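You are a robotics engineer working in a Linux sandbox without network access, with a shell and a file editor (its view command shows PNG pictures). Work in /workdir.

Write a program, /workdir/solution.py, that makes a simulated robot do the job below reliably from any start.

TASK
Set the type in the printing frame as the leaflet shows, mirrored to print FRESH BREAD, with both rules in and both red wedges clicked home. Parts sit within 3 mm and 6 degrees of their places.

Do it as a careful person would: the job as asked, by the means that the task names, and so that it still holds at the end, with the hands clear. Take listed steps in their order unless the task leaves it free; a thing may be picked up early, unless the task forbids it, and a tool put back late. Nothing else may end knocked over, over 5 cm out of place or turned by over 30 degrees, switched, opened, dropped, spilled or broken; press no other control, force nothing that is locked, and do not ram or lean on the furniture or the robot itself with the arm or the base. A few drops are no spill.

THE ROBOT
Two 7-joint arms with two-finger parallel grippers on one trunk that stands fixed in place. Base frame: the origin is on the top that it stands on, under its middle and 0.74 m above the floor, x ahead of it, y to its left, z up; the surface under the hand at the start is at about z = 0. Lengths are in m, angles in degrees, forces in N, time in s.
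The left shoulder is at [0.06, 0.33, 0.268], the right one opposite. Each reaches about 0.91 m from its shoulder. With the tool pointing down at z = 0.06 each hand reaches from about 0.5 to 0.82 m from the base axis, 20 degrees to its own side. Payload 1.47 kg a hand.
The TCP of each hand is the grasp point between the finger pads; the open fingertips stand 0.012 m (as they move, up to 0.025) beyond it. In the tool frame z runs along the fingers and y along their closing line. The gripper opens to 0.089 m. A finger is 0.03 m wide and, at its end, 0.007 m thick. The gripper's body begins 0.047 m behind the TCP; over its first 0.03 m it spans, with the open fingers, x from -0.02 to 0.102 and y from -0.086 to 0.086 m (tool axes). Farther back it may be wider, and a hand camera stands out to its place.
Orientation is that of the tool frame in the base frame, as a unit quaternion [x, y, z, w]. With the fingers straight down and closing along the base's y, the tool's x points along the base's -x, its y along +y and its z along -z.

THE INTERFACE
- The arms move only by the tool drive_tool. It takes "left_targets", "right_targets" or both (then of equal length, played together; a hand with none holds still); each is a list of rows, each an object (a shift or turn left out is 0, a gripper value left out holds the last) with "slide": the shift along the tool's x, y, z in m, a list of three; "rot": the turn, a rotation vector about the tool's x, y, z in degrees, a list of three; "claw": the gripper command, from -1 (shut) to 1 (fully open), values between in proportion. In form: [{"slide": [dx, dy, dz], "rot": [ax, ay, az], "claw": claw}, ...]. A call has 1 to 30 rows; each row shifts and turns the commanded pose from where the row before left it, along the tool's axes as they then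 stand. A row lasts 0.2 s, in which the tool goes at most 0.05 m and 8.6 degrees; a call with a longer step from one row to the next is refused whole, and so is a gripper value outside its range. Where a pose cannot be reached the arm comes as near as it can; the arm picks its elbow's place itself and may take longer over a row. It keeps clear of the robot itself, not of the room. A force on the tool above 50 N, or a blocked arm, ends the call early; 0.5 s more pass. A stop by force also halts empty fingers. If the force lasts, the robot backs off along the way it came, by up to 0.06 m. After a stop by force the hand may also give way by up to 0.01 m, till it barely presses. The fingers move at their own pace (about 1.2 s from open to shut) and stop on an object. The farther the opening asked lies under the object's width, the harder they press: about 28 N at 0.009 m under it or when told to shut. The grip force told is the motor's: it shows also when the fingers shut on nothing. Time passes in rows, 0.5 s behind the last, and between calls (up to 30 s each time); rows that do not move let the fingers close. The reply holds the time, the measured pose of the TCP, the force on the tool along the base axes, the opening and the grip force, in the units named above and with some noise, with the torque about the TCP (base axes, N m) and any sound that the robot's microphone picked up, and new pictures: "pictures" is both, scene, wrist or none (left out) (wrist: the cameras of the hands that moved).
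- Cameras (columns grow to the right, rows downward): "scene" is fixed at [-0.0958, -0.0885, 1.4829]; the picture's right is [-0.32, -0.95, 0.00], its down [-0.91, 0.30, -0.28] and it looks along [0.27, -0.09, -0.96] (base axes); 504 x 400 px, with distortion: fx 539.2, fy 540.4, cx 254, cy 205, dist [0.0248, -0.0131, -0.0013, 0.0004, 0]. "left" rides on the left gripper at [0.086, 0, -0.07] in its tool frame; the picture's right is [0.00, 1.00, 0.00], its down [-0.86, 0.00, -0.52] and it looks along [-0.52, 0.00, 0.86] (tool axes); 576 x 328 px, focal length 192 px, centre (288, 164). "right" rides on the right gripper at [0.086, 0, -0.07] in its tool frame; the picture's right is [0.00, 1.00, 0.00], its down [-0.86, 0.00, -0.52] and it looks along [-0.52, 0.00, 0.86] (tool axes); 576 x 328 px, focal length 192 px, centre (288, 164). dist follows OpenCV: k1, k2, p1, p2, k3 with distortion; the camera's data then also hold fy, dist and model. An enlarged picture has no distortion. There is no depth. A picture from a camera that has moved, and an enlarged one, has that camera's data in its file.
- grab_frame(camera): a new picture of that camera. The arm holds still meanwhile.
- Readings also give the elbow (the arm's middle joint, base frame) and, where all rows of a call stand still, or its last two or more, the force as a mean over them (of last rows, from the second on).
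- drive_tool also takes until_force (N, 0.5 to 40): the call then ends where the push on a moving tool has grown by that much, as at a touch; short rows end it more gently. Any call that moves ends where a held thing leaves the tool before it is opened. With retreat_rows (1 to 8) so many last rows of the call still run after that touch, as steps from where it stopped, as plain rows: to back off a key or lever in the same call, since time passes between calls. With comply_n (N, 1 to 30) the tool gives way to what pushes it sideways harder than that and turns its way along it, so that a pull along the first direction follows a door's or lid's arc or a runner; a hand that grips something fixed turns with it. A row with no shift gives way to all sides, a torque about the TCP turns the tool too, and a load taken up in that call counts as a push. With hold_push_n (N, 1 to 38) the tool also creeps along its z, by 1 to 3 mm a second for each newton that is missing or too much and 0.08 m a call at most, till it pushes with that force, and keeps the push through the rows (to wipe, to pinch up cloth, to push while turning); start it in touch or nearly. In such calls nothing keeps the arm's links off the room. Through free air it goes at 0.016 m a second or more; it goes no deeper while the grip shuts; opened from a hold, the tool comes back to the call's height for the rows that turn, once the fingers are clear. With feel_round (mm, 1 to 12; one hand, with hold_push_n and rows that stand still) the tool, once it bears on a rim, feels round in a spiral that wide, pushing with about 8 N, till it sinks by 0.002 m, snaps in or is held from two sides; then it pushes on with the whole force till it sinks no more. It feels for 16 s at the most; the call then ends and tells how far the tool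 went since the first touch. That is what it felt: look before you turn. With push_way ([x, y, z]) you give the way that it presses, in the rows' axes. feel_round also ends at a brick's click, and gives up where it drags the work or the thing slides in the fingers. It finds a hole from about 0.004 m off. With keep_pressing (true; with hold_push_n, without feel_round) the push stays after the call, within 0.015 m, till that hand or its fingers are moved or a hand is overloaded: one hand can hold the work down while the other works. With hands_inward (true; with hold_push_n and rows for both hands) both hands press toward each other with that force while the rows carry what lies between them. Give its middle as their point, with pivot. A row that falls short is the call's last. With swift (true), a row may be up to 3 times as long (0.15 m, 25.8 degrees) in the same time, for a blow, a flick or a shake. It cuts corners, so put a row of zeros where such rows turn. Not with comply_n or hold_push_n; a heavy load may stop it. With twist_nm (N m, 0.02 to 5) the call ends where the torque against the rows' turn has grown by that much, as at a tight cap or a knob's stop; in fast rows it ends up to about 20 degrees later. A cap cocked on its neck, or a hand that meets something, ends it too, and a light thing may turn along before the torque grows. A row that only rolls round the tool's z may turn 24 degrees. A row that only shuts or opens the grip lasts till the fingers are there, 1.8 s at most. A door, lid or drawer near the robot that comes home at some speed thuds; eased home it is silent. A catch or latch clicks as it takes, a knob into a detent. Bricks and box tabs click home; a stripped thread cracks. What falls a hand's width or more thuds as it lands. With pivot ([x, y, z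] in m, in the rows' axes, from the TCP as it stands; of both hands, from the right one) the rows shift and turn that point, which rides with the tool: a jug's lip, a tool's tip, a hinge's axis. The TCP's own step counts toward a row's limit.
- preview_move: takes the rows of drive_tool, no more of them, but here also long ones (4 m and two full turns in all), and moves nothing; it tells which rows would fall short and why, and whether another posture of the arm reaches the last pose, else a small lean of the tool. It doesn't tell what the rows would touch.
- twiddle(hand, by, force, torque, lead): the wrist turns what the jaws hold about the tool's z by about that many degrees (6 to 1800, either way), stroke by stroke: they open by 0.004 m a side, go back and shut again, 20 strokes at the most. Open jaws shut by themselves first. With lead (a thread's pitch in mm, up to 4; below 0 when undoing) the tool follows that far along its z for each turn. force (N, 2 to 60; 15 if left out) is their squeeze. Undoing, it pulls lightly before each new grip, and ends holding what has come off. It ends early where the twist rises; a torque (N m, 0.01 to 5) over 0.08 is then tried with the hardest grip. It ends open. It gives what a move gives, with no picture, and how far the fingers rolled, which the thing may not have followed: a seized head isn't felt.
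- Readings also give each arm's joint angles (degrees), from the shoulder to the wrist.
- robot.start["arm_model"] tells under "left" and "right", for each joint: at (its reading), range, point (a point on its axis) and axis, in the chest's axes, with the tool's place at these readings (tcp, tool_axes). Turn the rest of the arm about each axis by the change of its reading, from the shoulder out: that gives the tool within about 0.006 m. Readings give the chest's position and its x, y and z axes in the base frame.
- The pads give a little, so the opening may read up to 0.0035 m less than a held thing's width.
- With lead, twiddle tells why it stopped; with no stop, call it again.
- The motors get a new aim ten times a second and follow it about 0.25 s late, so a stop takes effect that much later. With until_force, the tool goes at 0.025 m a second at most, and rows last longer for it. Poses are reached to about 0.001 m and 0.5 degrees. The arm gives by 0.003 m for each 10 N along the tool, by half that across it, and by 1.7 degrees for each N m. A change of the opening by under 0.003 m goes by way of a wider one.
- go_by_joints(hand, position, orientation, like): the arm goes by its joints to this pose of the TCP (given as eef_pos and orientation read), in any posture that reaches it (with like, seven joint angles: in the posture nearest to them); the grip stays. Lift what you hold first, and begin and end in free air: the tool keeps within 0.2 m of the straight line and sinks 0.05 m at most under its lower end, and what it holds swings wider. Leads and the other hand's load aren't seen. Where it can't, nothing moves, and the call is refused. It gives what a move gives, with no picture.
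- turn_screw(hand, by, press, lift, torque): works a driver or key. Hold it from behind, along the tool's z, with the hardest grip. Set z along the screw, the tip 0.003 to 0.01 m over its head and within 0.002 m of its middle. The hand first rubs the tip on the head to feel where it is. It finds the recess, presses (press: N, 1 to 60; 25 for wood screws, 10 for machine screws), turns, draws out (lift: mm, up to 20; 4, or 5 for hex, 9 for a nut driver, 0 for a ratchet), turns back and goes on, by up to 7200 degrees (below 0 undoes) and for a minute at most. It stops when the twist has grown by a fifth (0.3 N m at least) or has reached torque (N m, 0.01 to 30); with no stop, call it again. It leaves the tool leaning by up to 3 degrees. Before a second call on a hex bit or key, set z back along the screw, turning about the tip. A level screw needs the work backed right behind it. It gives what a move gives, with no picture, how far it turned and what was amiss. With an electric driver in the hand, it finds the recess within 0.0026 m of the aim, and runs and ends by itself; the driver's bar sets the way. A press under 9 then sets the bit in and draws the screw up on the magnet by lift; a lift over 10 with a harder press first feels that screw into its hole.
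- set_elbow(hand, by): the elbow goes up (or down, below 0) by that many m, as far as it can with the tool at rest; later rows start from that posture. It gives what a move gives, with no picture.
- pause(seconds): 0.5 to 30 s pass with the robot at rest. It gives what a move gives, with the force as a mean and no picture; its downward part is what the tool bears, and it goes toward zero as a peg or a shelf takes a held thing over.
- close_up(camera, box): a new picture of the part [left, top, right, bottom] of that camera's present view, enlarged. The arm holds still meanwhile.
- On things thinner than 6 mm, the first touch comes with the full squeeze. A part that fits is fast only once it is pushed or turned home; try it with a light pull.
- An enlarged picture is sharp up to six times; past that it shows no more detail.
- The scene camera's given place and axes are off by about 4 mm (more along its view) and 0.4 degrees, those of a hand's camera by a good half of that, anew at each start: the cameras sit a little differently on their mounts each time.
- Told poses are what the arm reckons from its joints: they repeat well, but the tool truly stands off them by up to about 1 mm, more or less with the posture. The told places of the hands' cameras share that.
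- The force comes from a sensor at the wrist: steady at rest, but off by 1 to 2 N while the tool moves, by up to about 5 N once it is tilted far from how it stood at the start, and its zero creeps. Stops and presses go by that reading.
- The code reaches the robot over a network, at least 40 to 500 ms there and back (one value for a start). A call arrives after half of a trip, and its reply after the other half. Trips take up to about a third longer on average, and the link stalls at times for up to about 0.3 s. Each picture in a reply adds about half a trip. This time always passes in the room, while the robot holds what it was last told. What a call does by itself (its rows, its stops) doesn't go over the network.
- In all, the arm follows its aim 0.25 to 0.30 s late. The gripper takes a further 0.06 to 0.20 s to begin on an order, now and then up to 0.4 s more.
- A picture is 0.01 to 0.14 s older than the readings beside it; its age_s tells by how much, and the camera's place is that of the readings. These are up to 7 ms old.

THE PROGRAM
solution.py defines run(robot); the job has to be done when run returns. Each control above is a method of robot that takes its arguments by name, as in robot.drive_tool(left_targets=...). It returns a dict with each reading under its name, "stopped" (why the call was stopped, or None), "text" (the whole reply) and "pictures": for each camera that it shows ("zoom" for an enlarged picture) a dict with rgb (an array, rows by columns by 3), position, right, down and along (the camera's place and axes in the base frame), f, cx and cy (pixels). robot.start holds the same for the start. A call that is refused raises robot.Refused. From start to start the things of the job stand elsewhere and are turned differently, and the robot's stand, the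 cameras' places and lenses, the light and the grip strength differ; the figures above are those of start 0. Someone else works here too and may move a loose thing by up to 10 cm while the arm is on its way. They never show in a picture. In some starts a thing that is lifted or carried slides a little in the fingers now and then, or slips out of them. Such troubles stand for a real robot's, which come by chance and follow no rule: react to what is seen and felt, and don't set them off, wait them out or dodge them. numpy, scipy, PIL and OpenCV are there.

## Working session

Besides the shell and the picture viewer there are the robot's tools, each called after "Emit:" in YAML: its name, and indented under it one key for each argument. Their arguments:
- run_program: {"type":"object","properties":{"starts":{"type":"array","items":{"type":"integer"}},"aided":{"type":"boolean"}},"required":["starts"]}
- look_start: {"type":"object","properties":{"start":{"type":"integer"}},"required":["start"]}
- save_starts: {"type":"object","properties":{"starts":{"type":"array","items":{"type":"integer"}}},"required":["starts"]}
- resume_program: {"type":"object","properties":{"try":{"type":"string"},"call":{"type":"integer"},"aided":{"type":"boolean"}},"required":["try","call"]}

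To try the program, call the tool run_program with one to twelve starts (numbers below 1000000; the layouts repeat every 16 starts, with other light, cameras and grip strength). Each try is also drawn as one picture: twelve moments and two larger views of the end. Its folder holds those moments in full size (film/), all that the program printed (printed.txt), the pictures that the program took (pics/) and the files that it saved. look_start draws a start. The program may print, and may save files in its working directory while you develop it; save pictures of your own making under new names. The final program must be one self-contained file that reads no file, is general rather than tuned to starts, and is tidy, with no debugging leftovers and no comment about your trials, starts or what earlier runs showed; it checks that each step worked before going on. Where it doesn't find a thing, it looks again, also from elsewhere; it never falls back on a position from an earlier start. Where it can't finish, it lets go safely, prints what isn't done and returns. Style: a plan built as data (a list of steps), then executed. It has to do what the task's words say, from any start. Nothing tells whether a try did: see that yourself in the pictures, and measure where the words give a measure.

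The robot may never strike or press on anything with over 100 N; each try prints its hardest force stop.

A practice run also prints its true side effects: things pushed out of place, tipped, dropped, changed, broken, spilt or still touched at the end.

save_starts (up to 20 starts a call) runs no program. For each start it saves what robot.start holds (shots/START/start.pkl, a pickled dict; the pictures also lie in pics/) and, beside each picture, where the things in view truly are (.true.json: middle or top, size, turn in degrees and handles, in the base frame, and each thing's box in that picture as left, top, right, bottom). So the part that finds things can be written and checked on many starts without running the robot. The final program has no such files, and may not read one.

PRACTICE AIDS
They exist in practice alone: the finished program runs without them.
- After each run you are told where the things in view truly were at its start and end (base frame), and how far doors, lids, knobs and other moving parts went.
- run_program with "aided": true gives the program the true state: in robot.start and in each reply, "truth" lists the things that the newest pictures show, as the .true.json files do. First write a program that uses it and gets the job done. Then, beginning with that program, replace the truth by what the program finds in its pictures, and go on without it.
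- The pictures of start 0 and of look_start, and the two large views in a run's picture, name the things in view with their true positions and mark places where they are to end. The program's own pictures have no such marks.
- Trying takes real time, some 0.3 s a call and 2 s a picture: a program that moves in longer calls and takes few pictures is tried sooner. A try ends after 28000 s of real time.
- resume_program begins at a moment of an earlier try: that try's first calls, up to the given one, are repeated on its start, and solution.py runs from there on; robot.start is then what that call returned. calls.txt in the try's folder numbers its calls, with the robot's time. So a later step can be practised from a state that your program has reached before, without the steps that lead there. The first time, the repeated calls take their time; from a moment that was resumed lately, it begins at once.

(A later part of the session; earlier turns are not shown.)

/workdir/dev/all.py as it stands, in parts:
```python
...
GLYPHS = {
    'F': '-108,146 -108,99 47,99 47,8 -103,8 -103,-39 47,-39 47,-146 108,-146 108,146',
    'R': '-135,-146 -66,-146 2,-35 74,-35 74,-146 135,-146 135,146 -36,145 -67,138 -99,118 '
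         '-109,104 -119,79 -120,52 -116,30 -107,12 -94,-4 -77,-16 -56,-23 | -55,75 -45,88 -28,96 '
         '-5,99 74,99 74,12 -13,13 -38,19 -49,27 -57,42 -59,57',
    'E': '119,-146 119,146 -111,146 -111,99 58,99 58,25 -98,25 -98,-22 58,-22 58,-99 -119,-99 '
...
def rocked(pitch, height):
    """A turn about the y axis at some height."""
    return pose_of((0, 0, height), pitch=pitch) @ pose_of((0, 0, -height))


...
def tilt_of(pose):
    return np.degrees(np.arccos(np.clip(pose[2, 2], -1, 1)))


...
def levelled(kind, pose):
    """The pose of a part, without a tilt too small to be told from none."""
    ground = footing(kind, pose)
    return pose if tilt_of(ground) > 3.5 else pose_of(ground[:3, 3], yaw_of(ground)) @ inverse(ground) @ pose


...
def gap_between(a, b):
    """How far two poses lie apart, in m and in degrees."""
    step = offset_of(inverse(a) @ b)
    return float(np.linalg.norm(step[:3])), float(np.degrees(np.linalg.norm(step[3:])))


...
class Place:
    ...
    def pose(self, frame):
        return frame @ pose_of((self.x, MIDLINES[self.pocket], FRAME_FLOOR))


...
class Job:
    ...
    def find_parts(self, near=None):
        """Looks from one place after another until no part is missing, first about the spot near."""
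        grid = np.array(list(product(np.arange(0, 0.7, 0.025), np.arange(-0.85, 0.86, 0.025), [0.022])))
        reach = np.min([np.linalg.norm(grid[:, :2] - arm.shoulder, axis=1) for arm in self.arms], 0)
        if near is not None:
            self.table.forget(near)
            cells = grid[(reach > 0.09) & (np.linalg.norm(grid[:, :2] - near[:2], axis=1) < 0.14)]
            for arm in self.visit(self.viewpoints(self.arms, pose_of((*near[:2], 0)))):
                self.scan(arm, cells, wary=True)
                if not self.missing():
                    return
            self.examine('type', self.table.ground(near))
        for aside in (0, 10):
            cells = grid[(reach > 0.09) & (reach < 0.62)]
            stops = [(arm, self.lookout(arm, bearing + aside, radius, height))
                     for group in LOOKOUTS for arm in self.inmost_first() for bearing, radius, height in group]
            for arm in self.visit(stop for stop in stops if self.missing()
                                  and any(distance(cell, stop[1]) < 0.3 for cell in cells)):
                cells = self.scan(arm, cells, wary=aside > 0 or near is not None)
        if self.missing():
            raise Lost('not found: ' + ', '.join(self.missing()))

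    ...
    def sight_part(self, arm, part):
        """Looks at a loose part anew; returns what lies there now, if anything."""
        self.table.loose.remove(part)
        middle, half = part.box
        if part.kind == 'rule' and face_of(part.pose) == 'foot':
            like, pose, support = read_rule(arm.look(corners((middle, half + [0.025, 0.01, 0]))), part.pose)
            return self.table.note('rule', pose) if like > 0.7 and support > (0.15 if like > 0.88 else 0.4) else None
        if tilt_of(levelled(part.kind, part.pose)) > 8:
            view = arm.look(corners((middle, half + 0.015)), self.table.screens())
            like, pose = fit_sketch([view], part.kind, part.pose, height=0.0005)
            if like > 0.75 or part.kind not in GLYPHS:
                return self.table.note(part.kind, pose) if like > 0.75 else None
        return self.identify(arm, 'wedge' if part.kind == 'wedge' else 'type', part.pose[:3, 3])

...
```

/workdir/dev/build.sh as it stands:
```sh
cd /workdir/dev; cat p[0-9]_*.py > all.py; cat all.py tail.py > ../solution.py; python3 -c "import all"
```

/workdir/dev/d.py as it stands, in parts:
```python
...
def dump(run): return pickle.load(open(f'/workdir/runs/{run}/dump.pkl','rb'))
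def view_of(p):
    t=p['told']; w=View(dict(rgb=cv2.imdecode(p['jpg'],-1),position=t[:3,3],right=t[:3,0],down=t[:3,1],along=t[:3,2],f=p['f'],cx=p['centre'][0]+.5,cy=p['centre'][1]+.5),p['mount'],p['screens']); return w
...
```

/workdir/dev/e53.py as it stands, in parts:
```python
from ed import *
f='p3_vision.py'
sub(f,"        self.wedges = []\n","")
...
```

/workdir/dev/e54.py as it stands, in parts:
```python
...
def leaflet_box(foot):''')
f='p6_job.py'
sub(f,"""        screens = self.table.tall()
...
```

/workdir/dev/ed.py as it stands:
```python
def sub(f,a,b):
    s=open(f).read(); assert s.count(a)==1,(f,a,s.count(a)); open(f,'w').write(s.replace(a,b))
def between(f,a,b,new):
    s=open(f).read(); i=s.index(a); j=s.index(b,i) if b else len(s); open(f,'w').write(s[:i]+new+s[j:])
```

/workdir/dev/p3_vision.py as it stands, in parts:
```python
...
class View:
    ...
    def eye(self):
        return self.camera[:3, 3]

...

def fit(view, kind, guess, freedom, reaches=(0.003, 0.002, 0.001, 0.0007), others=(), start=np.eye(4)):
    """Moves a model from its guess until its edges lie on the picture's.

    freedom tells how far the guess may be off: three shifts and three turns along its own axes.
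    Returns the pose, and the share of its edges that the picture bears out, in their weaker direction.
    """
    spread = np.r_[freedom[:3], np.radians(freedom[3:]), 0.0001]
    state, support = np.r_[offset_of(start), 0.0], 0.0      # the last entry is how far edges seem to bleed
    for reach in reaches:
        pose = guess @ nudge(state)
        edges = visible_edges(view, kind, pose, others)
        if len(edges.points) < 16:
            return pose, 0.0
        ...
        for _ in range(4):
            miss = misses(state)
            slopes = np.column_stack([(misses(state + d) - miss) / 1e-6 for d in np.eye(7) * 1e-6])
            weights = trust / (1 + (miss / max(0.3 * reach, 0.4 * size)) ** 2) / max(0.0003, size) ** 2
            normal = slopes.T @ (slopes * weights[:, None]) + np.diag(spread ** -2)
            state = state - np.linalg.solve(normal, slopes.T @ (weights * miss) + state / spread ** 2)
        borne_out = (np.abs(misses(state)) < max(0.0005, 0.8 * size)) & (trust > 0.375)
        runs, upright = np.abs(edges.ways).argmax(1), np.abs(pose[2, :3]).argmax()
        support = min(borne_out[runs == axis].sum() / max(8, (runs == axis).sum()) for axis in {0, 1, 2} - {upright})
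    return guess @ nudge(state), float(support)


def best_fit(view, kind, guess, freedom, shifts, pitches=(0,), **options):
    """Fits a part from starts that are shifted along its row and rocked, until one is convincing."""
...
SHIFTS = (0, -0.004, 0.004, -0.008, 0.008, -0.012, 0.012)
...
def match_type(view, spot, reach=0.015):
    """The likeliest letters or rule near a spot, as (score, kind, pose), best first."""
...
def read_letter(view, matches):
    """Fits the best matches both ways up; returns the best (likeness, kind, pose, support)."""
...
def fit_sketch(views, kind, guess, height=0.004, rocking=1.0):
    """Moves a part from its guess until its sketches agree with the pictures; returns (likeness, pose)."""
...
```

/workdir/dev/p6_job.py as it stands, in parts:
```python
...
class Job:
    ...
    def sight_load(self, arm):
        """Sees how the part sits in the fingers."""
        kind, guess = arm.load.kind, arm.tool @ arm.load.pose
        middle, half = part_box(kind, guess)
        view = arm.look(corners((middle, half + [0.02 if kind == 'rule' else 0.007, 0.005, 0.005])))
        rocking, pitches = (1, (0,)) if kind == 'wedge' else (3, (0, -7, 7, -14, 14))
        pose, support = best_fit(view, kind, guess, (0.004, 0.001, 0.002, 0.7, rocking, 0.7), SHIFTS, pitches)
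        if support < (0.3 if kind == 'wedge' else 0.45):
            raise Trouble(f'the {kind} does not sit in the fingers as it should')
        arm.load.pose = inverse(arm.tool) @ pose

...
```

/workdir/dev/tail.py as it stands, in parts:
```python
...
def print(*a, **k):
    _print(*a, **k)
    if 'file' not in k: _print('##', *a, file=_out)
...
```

```bash
cd /workdir/runs; for r in 212 213 215 220 223; do echo "=== $r"; cut -c1-200 031_start$r/log.txt | grep -v "identify.*None" | grep -B5 -A3 "^## Trouble.*\(short\|deep\|sit in\|rule is\|slipped\)"; done
```

```text
=== 212
    drive 4 {} <0.1409 -0.1968 0.0808 y-5.6 t168.1> F [0.6, 0.4, 0.1] w 0.0469  ["right hand out of reach, approached as far as the arm can: row 1 (row 1: the arm would meet the robot's body; short by
    drive 5 {} <0.1410 -0.1968 0.0809 y-5.6 t168.2> F [0.3, 0.4, 0.1] w 0.0469  ["right hand out of reach, approached as far as the arm can: row 1 (row 1: the arm would meet the robot's body; short by
    drive 5 {} <0.1410 -0.1968 0.0809 y-5.6 t168.1> F [0.4, 0.1, 0.0] w 0.0469  ["right hand out of reach, approached as far as the arm can: row 1 (row 1: the arm would meet the robot's body; short by
    drive 5 {} <0.1410 -0.1968 0.0809 y-5.6 t168.1> F [0.2, 0.1, -0.2] w 0.0469  ["right hand out of reach, approached as far as the arm can: row 1 (row 1: the arm would meet the robot's body; short b
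    drive 16 {'until_force': 6} <0.1410 -0.1968 0.0809 y-5.6 t168.1> F [0.3, 0.2, 0.0] w 0.0469  
## Trouble with the E in the near row: the right hand falls short of the E.
> find_parts (None) t=389 cpu=28 sw [5, 23]
    unreachable right [ 60.67   0.16   0.08 116.34] -> [ 63.73   0.15   0.04 -66.85  -0.   -12.    -0.  ]
    unreachable right [ 60.67   0.16   0.08 116.34] -> [ 65.44   0.16   0.04  21.43   0.   -12.     0.  ]
--
    sketch A [142] {'height': 0.0005} 0.904 foot <0.3593 0.3408 -0.0021 y-171.4 t9.9>
    drive 6 {'until_force': 6} <0.3653 0.3428 0.0340 y-171.6 t170.1> F [-0.3, 1.5, 0.2] w 0.0469  
> insert (left, the A in the near row) t=480 cpu=32 sw [33, 20]
    fit sight_load A pic 143 [-8.45 -0.29  8.03] [-0.89  9.87  0.26] sup 0.63
    fit sight_frame frame pic 144 [ 1.55 -0.19 -0.3 ] [ 0.02  0.05 -0.15] sup 0.83
## Trouble with the A in the near row: the A sits too deep in the fingers.
> put_down (left, <0.1700 0.0000 0.0000 y90.0 t0.0>) t=484 cpu=33 sw [87, 20]
    drive 14 {'until_force': 4} <0.1701 0.0025 0.0301 y89.8 t170.3> F [-0.4, 1.0, 0.8] w 0.036 row 13 (left hand): TOUCH 
> find_parts ([0.17 0.   0.  ]) t=506 cpu=33 sw [6, 20]
=== 213
> set_part (the wedge in the far row) t=595 cpu=33 sw [19, 36]
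> find_parts (None) t=595 cpu=33 sw [19, 36]
> pick (Move(1.0 right Hold(kind='wedge', face='foot', turn=0, pitch=0, slant=0, depth=0.007, slide=0.0) <0.2561 -0.3084 0.0002 y118.8 t0.0> <0.2862 0.0263 0.0080 y-90.1 t0.0>)) t=595 cpu=34 sw [19, 3
  < identify (right, wedge, [ 0.26 -0.31  0.  ]) -> Part(wedge <0.2577 -0.3053 0.0037 y118.6 t0.2>)
    drive 7 {'until_force': 6} <0.2607 -0.3104 0.0504 y118.4 t179.7> F [0.3, -0.6, -0.9] w 0.0467  
## Trouble with the wedge in the far row: the right hand falls short of the wedge.
> find_parts (None) t=610 cpu=34 sw [19, 22]
> pick (Move(1.5 right Hold(kind='wedge', face='foot', turn=0, pitch=0, slant=0, depth=0.007, slide=0.0) <0.2577 -0.3053 0.0037 y-61.4 t0.0> <0.2862 0.0263 0.0080 y-90.1 t0.0>)) t=610 cpu=34 sw [19, 2
  < identify (right, wedge, [ 0.26 -0.31  0.  ]) -> Part(wedge <0.2584 -0.3060 0.0038 y118.6 t0.3>)
=== 215
    straighten left [-157.2, 65.9, 134.9, 133.4, -51.8, 90.6, 45.4] -> [-80.4, -38.0, 19.3, 137.8, 15.5, 64.6, -13.3] 3.2s None
> find_parts (None) t=327 cpu=27 sw [19, 15]
> pick (Move(1.7 right Hold(kind='B', face='foot', turn=180, pitch=0, slant=0, depth=0.007, slide=0.0) <0.2595 -0.3110 0.0014 y14.8 t0.0> <0.2815 -0.0718 0.0080 y-90.1 t0.0>)) t=327 cpu=27 sw [19, 15]
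  < identify (right, type, [ 0.26 -0.31  0.  ]) -> Part(B <0.2617 -0.3087 0.0044 y14.6 t0.4>)
    drive 7 {'until_force': 6} <0.2611 -0.3089 0.0559 y-165.6 t179.7> F [0.0, -0.2, -0.4] w 0.0468  
## Trouble with the B in the near row: the right hand falls short of the B.
> find_parts (None) t=337 cpu=27 sw [19, 21]
> pick (Move(3.9 right Hold(kind='B', face='foot', turn=180, pitch=-12, slant=0, depth=0.007, slide=0.0) <0.2617 -0.3087 0.0044 y14.6 t0.0> <0.2815 -0.0718 0.0080 y-90.1 t0.0>)) t=337 cpu=27 sw [19, 2
  < identify (right, type, [ 0.26 -0.31  0.  ]) -> Part(B <0.2617 -0.3088 0.0051 y14.6 t0.4>)
--
    drive 3 {} <0.0902 0.1740 0.0794 y-13.3 t168.2> F [0.5, -0.2, 0.0] w 0.0468  ["left hand out of reach, approached as far as the arm can: row 1 (row 1: the arm would meet the robot's body; short by
    drive 5 {} <0.0902 0.1739 0.0795 y-13.3 t168.2> F [0.4, -0.2, 0.0] w 0.0468  ["left hand out of reach, approached as far as the arm can: row 1 (row 1: the arm would meet the robot's body; short by
    drive 5 {} <0.0902 0.1739 0.0795 y-13.3 t168.2> F [0.5, -0.3, 0.2] w 0.0468  ["left hand out of reach, approached as far as the arm can: row 1 (row 1: the arm would meet the robot's body; short by
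    drive 5 {} <0.0902 0.1739 0.0795 y-13.3 t168.2> F [0.4, -0.4, 0.2] w 0.0468  ["left hand out of reach, approached as far as the arm can: row 1 (row 1: the arm would meet the robot's body; short by
    drive 15 {'until_force': 6} <0.0902 0.1739 0.0795 y-13.3 t168.2> F [0.4, -0.2, 0.3] w 0.0468  
## Trouble with the D in the near row: the left hand falls short of the D.
> find_parts (None) t=526 cpu=34 sw [23, 11]
    unreachable left [ -78.95    0.16    0.08 -114.34] -> [-81.92   0.16   0.04  68.64  -0.   -12.     0.  ]
    unreachable left [ -78.95    0.16    0.08 -114.34] -> [-84.65   0.16   0.04 -18.62   0.   -12.     0.  ]
--
    unreachable left [ -78.98    0.16    0.08 -114.31] -> [-85.69   0.17   0.08 162.42  -0.    12.     0.  ]
  < identify (left, type, [0.08 0.18 0.  ]) -> Part(D <0.0767 0.1765 0.0000 y166.6 t0.7>)
    drive 7 {'until_force': 6} <0.0751 0.1713 0.0377 y-103.3 t167.9> F [0.6, -0.2, 0.2] w 0.042  
> put_down (left, <0.1700 0.0900 0.0000 y-90.0 t0.0>) t=551 cpu=38 sw [24, 11]
    drive 43 {} <0.1079 0.1336 0.0783 y153.9 t168.5> F [0.3, -0.4, 0.2] w 0.0 row 19 (left hand): the held thing left the tool 
## Trouble with the D in the near row: the D slipped out of the fingers.
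> find_parts ([0.11 0.13 0.08]) t=556 cpu=38 sw [52, 11]
  < identify (left, type, [0.11 0.15 0.  ]) -> Part(D <0.1043 0.1443 -0.0003 y83.9 t0.4>)
    unreachable left [-67.95   0.21   0.19  67.95] -> [-76.68   0.19   0.04 160.61   0.     0.    -0.  ]
=== 220
> pick (Move(1.8 left Hold(kind='wedge', face='foot', turn=0, pitch=0, slant=0, depth=0.007, slide=0.0) <0.1386 0.1556 -0.0006 y94.5 t0.0> <0.2836 0.0809 0.0080 y-90.0 t0.0>)) t=555 cpu=37 sw [19, 5]
  < identify (left, wedge, [ 0.14  0.16 -0.  ]) -> Part(wedge <0.1380 0.1565 -0.0002 y95.0 t0.2>)
    drive 6 {'until_force': 6} <0.1393 0.1496 0.0380 y95.1 t179.7> F [-0.3, 0.0, 0.5] w 0.0469  
> insert (left, the wedge in the near row) t=570 cpu=37 sw [37, 5]
    fit sight_load wedge pic 153 [-0.69  0.87 -0.52] [-0.15  0.12 -0.05] sup 0.11
## Trouble with the wedge in the near row: the wedge does not sit in the fingers as it should.
> put_down (left, <0.1700 0.0900 0.0000 y-0.0 t0.0>) t=576 cpu=37 sw [21, 5]
    drive 15 {'until_force': 4} <0.1642 0.0900 0.0382 y-0.2 t180.0> F [-0.2, -0.2, 1.1] w 0.036 row 14 (left hand): TOUCH 
> find_parts ([0.17 0.09 0.  ]) t=595 cpu=37 sw [53, 5]
=== 223
    drive 3 {} <-0.0016 -0.4451 0.0690 y50.3 t167.7> F [0.6, -0.5, 0.1] w 0.0467  ["right hand out of reach, approached as far as the arm can: row 2 (row 2: the arm would meet the robot's body; short 
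    drive 3 {} <-0.0018 -0.4450 0.0686 y50.3 t167.7> F [-0.1, -0.7, -0.2] w 0.0467  ["right hand out of reach, approached as far as the arm can: row 2 (row 2: the arm would meet the robot's body; shor
    drive 3 {} <-0.0015 -0.4449 0.0680 y50.3 t167.7> F [0.5, -0.3, -0.1] w 0.0467  ["right hand out of reach, approached as far as the arm can: row 1 (row 1: the arm would meet the robot's body; short
    drive 3 {} <-0.0015 -0.4449 0.0680 y50.3 t167.7> F [0.5, 0.0, 0.1] w 0.0467  ["right hand out of reach, approached as far as the arm can: row 1 (row 1: the arm would meet the robot's body; short b
    drive 11 {'until_force': 6} <-0.0015 -0.4449 0.0680 y50.3 t167.7> F [0.3, -0.2, 0.4] w 0.0467  
## Trouble with the H in the far row: the right hand falls short of the H.
> find_parts (None) t=358 cpu=24 sw [1, 42]
> pick (Move(6.5 right Hold(kind='H', face='foot', turn=0, pitch=-24, slant=0, depth=0.007, slide=0.0) <0.0068 -0.4342 -0.0002 y50.1 t0.0> <0.2900 -0.2700 0.0000 y90.0 t0.0>)) t=358 cpu=25 sw [1, 42]
  < identify (right, type, [ 0.01 -0.43 -0.  ]) -> Part(H <0.0066 -0.4341 -0.0004 y50.0 t0.3>)
--
    fit shows_seated rule pic 152 [ 0.3  -0.06  0.92] [ 0.26 -0.58 -0.12] sup 1.00
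  < sits_well (left, the rule in the far slot) -> True
> set_part (the rule in the near slot) t=791 cpu=35 sw [42, 10]
> find_parts (None) t=791 cpu=35 sw [42, 10]
> pick (Move(13.4 right Hold(kind='rule', face='foot', turn=0, pitch=-12, slant=0, depth=0.007, slide=0.0) <0.0426 -0.1591 0.0013 y-75.1 t0.0> <0.1387 -0.1043 0.0080 y-89.8 t0.0>)) t=801 cpu=35 sw [7,
## Trouble with the rule in the near slot: the rule is no longer where it was.
> find_parts ([ 0.04 -0.16  0.  ]) t=810 cpu=36 sw [7, 54]
  < identify (right, type, [-0.04 -0.2   0.  ]) -> Part(rule <-0.0519 -0.1508 -0.0021 y104.3 t1.6>)
> examine (type, [ 0.22 -0.08  0.01]) t=824 cpu=38 sw [7, 13]
```

```bash
cd /workdir/dev; cat > t63.py <<'E'
from d import *
import re,os
ims=[]
for run in sorted(glob.glob('/workdir/runs/03[01]_*')+glob.glob('/workdir/runs/02[345]_*')):
    txt=open(run+'/log.txt').read(); ms=re.findall(r'sketch ([A-Z]) \[(\d+)\] .*? (\S+) foot <(\S+) (\S+) (\S+) y(\S+) t(\S+)>\n(?:.*\n){0,3}? *fit sight_load \w pic \d+ (.*)',txt)
    if not ms: continue
    D=dump(os.path.basename(run))
    for k,n,l,x,y,z,yaw,t,ld in ms:
        w=view_of(D['pics'][int(n)]); spot=np.array([x,y,z],float)
        m=match_type(w,spot); like,kind,pose,sup=read_letter(w,m)
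        print(run[-12:],k,'sketch',l,x,y,z,'t',t,'| edge',kind,'%.2f %.2f'%(like,sup),pose is not None and (pose[:3,3]*1000,round(tilt_of(pose),1)),'| load',ld)
E
python3 t63.py; python3 d.py 031_start220 152,153 2 0.7
```

```text
024_start146 R sketch 0.973 0.5158 -0.5662 0.0019 t 8.7 | edge R 0.97 1.00 (array([ 516.34, -566.97,    3.59]), 9.0) | load [ 1.31 -0.95  1.14] [-0.01 -0.23  0.38] sup 0.98
025_start162 R sketch 0.973 0.5179 -0.5665 0.0027 t 8.7 | edge R 0.97 1.00 (array([ 518.37, -567.34,    4.09]), 9.3) | load [1.04 0.13 0.94] [-0.61 -1.32 -0.08] sup 0.68
025_start166 E sketch 0.960 0.5241 -0.3853 0.0013 t 10.5 | edge E 0.98 1.00 (array([ 523.8 , -383.84,    3.86]), 10.1) | load [-2.44  0.23  2.9 ] [ 0.33 -1.15 -0.18] sup 0.84
025_start175 R sketch 0.980 0.4252 -0.3402 0.0012 t 12.0 | edge R 0.98 1.00 (array([ 425.02, -341.67,    3.36]), 12.8) | load [-2.66  0.62  2.45] [0.11 0.66 0.04] sup 0.78
030_start200 F sketch 0.942 0.4042 -0.2930 0.0017 t 7.3 | edge F 0.97 1.00 (array([ 408.17, -292.53,    3.98]), 0.3) | load [-4.83 -0.96  3.11] [-0.4   7.44  0.23] sup 1.00
030_start207 R sketch 0.982 0.4254 -0.3393 0.0007 t 11.9 | edge R 0.98 1.00 (array([ 425.35, -341.29,    3.67]), 12.6) | load [-2.55  0.74  2.58] [-0.5   0.55  0.35] sup 0.74
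030_start210 R sketch 0.969 0.5172 -0.5668 0.0021 t 8.7 | edge R 0.97 0.99 (array([ 517.66, -567.65,    3.82]), 8.9) | load [ 1.07 -0.18  0.81] [-0.14 -0.35 -0.09] sup 0.80
031_start212 A sketch 0.904 0.3593 0.3408 -0.0021 t 9.9 | edge A 0.97 0.73 (array([369.12, 342.31,   3.94]), 0.5) | load [-8.45 -0.29  8.03] [-0.89  9.87  0.26] sup 0.63
031_start214 E sketch 0.972 0.5236 -0.3852 0.0026 t 10.4 | edge E 0.98 1.00 (array([ 523.36, -384.69,    3.83]), 10.1) | load [-0.45 -0.26  1.11] [-0.07  0.67 -0.02] sup 0.87
031_start219 B sketch 0.841 0.2101 -0.6342 -0.0013 t 9.1 | edge B 0.93 0.87 (array([ 218.6 , -638.61,    4.55]), 0.6) | load [ 7.19 -0.05  2.71] [-0.02 -5.57  0.16] sup 0.84
031_start223 R sketch 0.979 0.4238 -0.3414 0.0010 t 11.9 | edge R 0.97 1.00 (array([ 423.79, -342.61,    2.69]), 12.7) | load [-1.99  0.2   0.79] [-0.2  -0.07  0.18] sup 0.78
```

View /tmp/a.png

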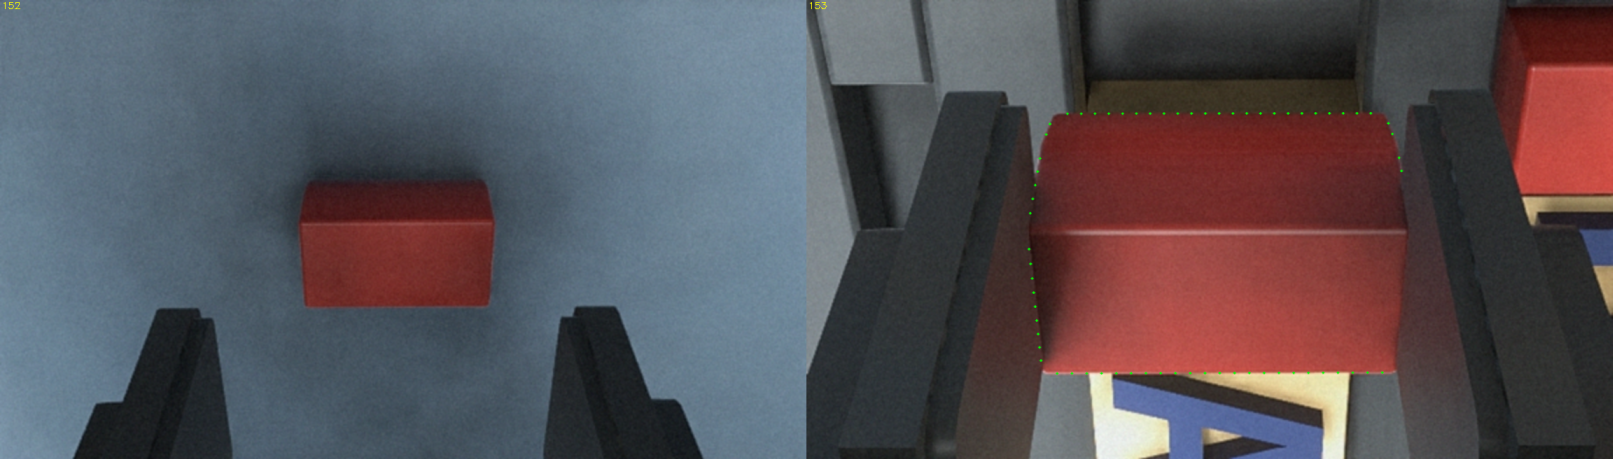

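```bash
cd /workdir/dev; cat > t64.py <<'E'
from d import *
import os
out=[]
for run in sorted(glob.glob('/workdir/runs/03[01]_*')+glob.glob('/workdir/runs/02[345]_*')):
    D=dump(os.path.basename(run))
    for who,kind,n,guess,pose,sup in D['fits']:
        if who=='sight_load' and kind=='wedge':
            w=view_of(D['pics'][n]); like,q=fit_sketch([w],'wedge',pose,height=0.0005,rocking=0.3)
            bad=[fit_sketch([w],'wedge',pose@rocked(a,0.015),height=0.0005,rocking=0.3)[0] for a in (25,-25)]
            out.append((sup,like,gap_between(pose,q)[0]*1000,*bad,run[-12:],n))
out.sort()
for o in out[:12]: print(' '.join('%.2f'%x for x in o[:5]),*o[5:])
print(len(out),sorted(round(o[1],2) for o in out)[:10])
E
python3 t64.py
```

```text
0.11 0.99 1.07 0.97 0.92 031_start220 153
0.38 0.98 0.20 0.94 0.89 030_start208 113
0.44 0.99 0.16 0.94 0.99 025_start161 161
0.50 0.99 1.80 0.97 0.89 023_start140 152
0.56 0.99 0.32 0.94 0.99 030_start209 181
0.56 0.99 0.06 0.93 0.99 024_start147 164
0.56 0.98 0.51 0.96 0.90 030_start201 158
0.57 0.98 1.66 0.84 0.95 030_start205 169
0.57 0.98 0.48 0.85 0.97 030_start208 120
0.57 0.99 0.80 0.85 0.96 024_start157 148
0.61 0.98 0.95 0.96 0.90 030_start202 147
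0.61 0.99 0.28 0.93 0.99 024_start159 190
109 [0.92, 0.93, 0.93, 0.94, 0.94, 0.94, 0.95, 0.95, 0.95, 0.95]
```

```bash
cd /workdir/dev; python3 - <<'E'
from ed import *
sub('p3_vision.py', "def fit(view, kind, guess, freedom, reaches=(0.003, 0.002, 0.001, 0.0007), others=(), start=np.eye(4)):", "def fit(view, kind, guess, freedom, reaches=(0.003, 0.002, 0.001, 0.0007), others=(), start=np.eye(4), axes=(0, 1, 2)):")
sub('p3_vision.py', "Returns the pose, and the share of its edges that the picture bears out, in their weaker direction.", "Returns the pose, and the share of its edges that the picture bears out, along the weakest of the level axes.")
sub('p3_vision.py', "for axis in {0, 1, 2} - {upright})", "for axis in set(axes) - {upright})")
sub('p6_job.py', """        rocking, pitches = (1, (0,)) if kind == 'wedge' else (3, (0, -7, 7, -14, 14))
        pose, support = best_fit(view, kind, guess, (0.004, 0.001, 0.002, 0.7, rocking, 0.7), SHIFTS, pitches)
        if support < (0.3 if kind == 'wedge' else 0.45):
""", """        if kind == 'wedge':     # the pads mirror its red and blur the edges next to them
            pose, support = best_fit(view, kind, guess, (0.004, 0.001, 0.002, 0.7, 1, 0.7), SHIFTS, axes=(0, 1)[1:] + (2,))
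        else:
            pose, support = best_fit(view, kind, guess, (0.004, 0.001, 0.002, 0.7, 3, 0.7), SHIFTS, (0, -7, 7, -14, 14))
        if support < 0.45:
""")
E
grep -n "sight_load" p6_job.py
```

```text
530:    def sight_load(self, arm):
548:            self.sight_load(arm)
```

```bash
cd /workdir/dev; python3 - <<'E'
from ed import *
sub('p6_job.py', "SHIFTS, axes=(0, 1)[1:] + (2,))", "SHIFTS, axes=[1])")
sub('p6_job.py', "        if tilt_of(levelled(part.kind, part.pose)) > 8:", "        if tilt_of(levelled(part.kind, part.pose)) > (16 if part.kind in GLYPHS else 8):")
sub('p6_job.py', "np.arange(0, 0.7, 0.025), np.arange(-0.85", "np.arange(-0.125, 0.7, 0.025), np.arange(-0.85")
E
sh build.sh; awk 'length>120' all.py; cat > t64.py <<'E'
from d import *
import os
out=[]
for run in sorted(glob.glob('/workdir/runs/03[01]_*')+glob.glob('/workdir/runs/02[345]_*')):
    D=dump(os.path.basename(run))
    for who,kind,n,guess,pose,sup in D['fits']:
        if who=='sight_load' and kind=='wedge':
            w=view_of(D['pics'][n]); q,s=best_fit(w, kind, guess, (0.004, 0.001, 0.002, 0.7, 1, 0.7), SHIFTS, axes=[1])
            out.append((s,sup,gap_between(pose,q)[0]*1000,run[-12:],n))
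out.sort()
for o in out[:8]: print(' '.join('%.2f'%x for x in o[:3]),*o[3:])
print(len(out),sorted(round(o[2],2) for o in out)[-10:])
E
python3 t64.py; sed -n '/def find_parts/,/raise Lost/p' p6_job.py
```

```text
0.98 0.78 0.00 030_start209 174
1.00 0.11 0.00 031_start220 153
1.00 0.38 0.00 030_start208 113
1.00 0.44 0.00 025_start161 161
1.00 0.50 0.00 023_start140 152
1.00 0.56 0.00 024_start147 164
1.00 0.56 0.00 030_start209 181
1.00 0.56 0.00 030_start201 158
109 [0.0, 0.0, 0.0, 0.0, 0.0, 0.0, 0.0, 0.0, 0.0, 0.0]
    def find_parts(self, near=None):
        """Looks from one place after another until no part is missing, first about the spot near."""
        grid = np.array(list(product(np.arange(-0.125, 0.7, 0.025), np.arange(-0.85, 0.86, 0.025), [0.022])))
        reach = np.min([np.linalg.norm(grid[:, :2] - arm.shoulder, axis=1) for arm in self.arms], 0)
        if near is not None:
            self.table.forget(near)
            cells = grid[(reach > 0.09) & (np.linalg.norm(grid[:, :2] - near[:2], axis=1) < 0.14)]
            for arm in self.visit(self.viewpoints(self.arms, pose_of((*near[:2], 0)))):
                self.scan(arm, cells, wary=True)
                if not self.missing():
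                    return
            self.examine('type', self.table.ground(near))
        for aside in (0, 10):
            cells = grid[(reach > 0.09) & (reach < 0.62)]
            stops = [(arm, self.lookout(arm, bearing + aside, radius, height))
                     for group in LOOKOUTS for arm in self.inmost_first() for bearing, radius, height in group]
            for arm in self.visit(stop for stop in stops if self.missing()
                                  and any(distance(cell, stop[1]) < 0.3 for cell in cells)):
                cells = self.scan(arm, cells, wary=aside > 0 or near is not None)
        if self.missing():
            raise Lost('not found: ' + ', '.join(self.missing()))
```

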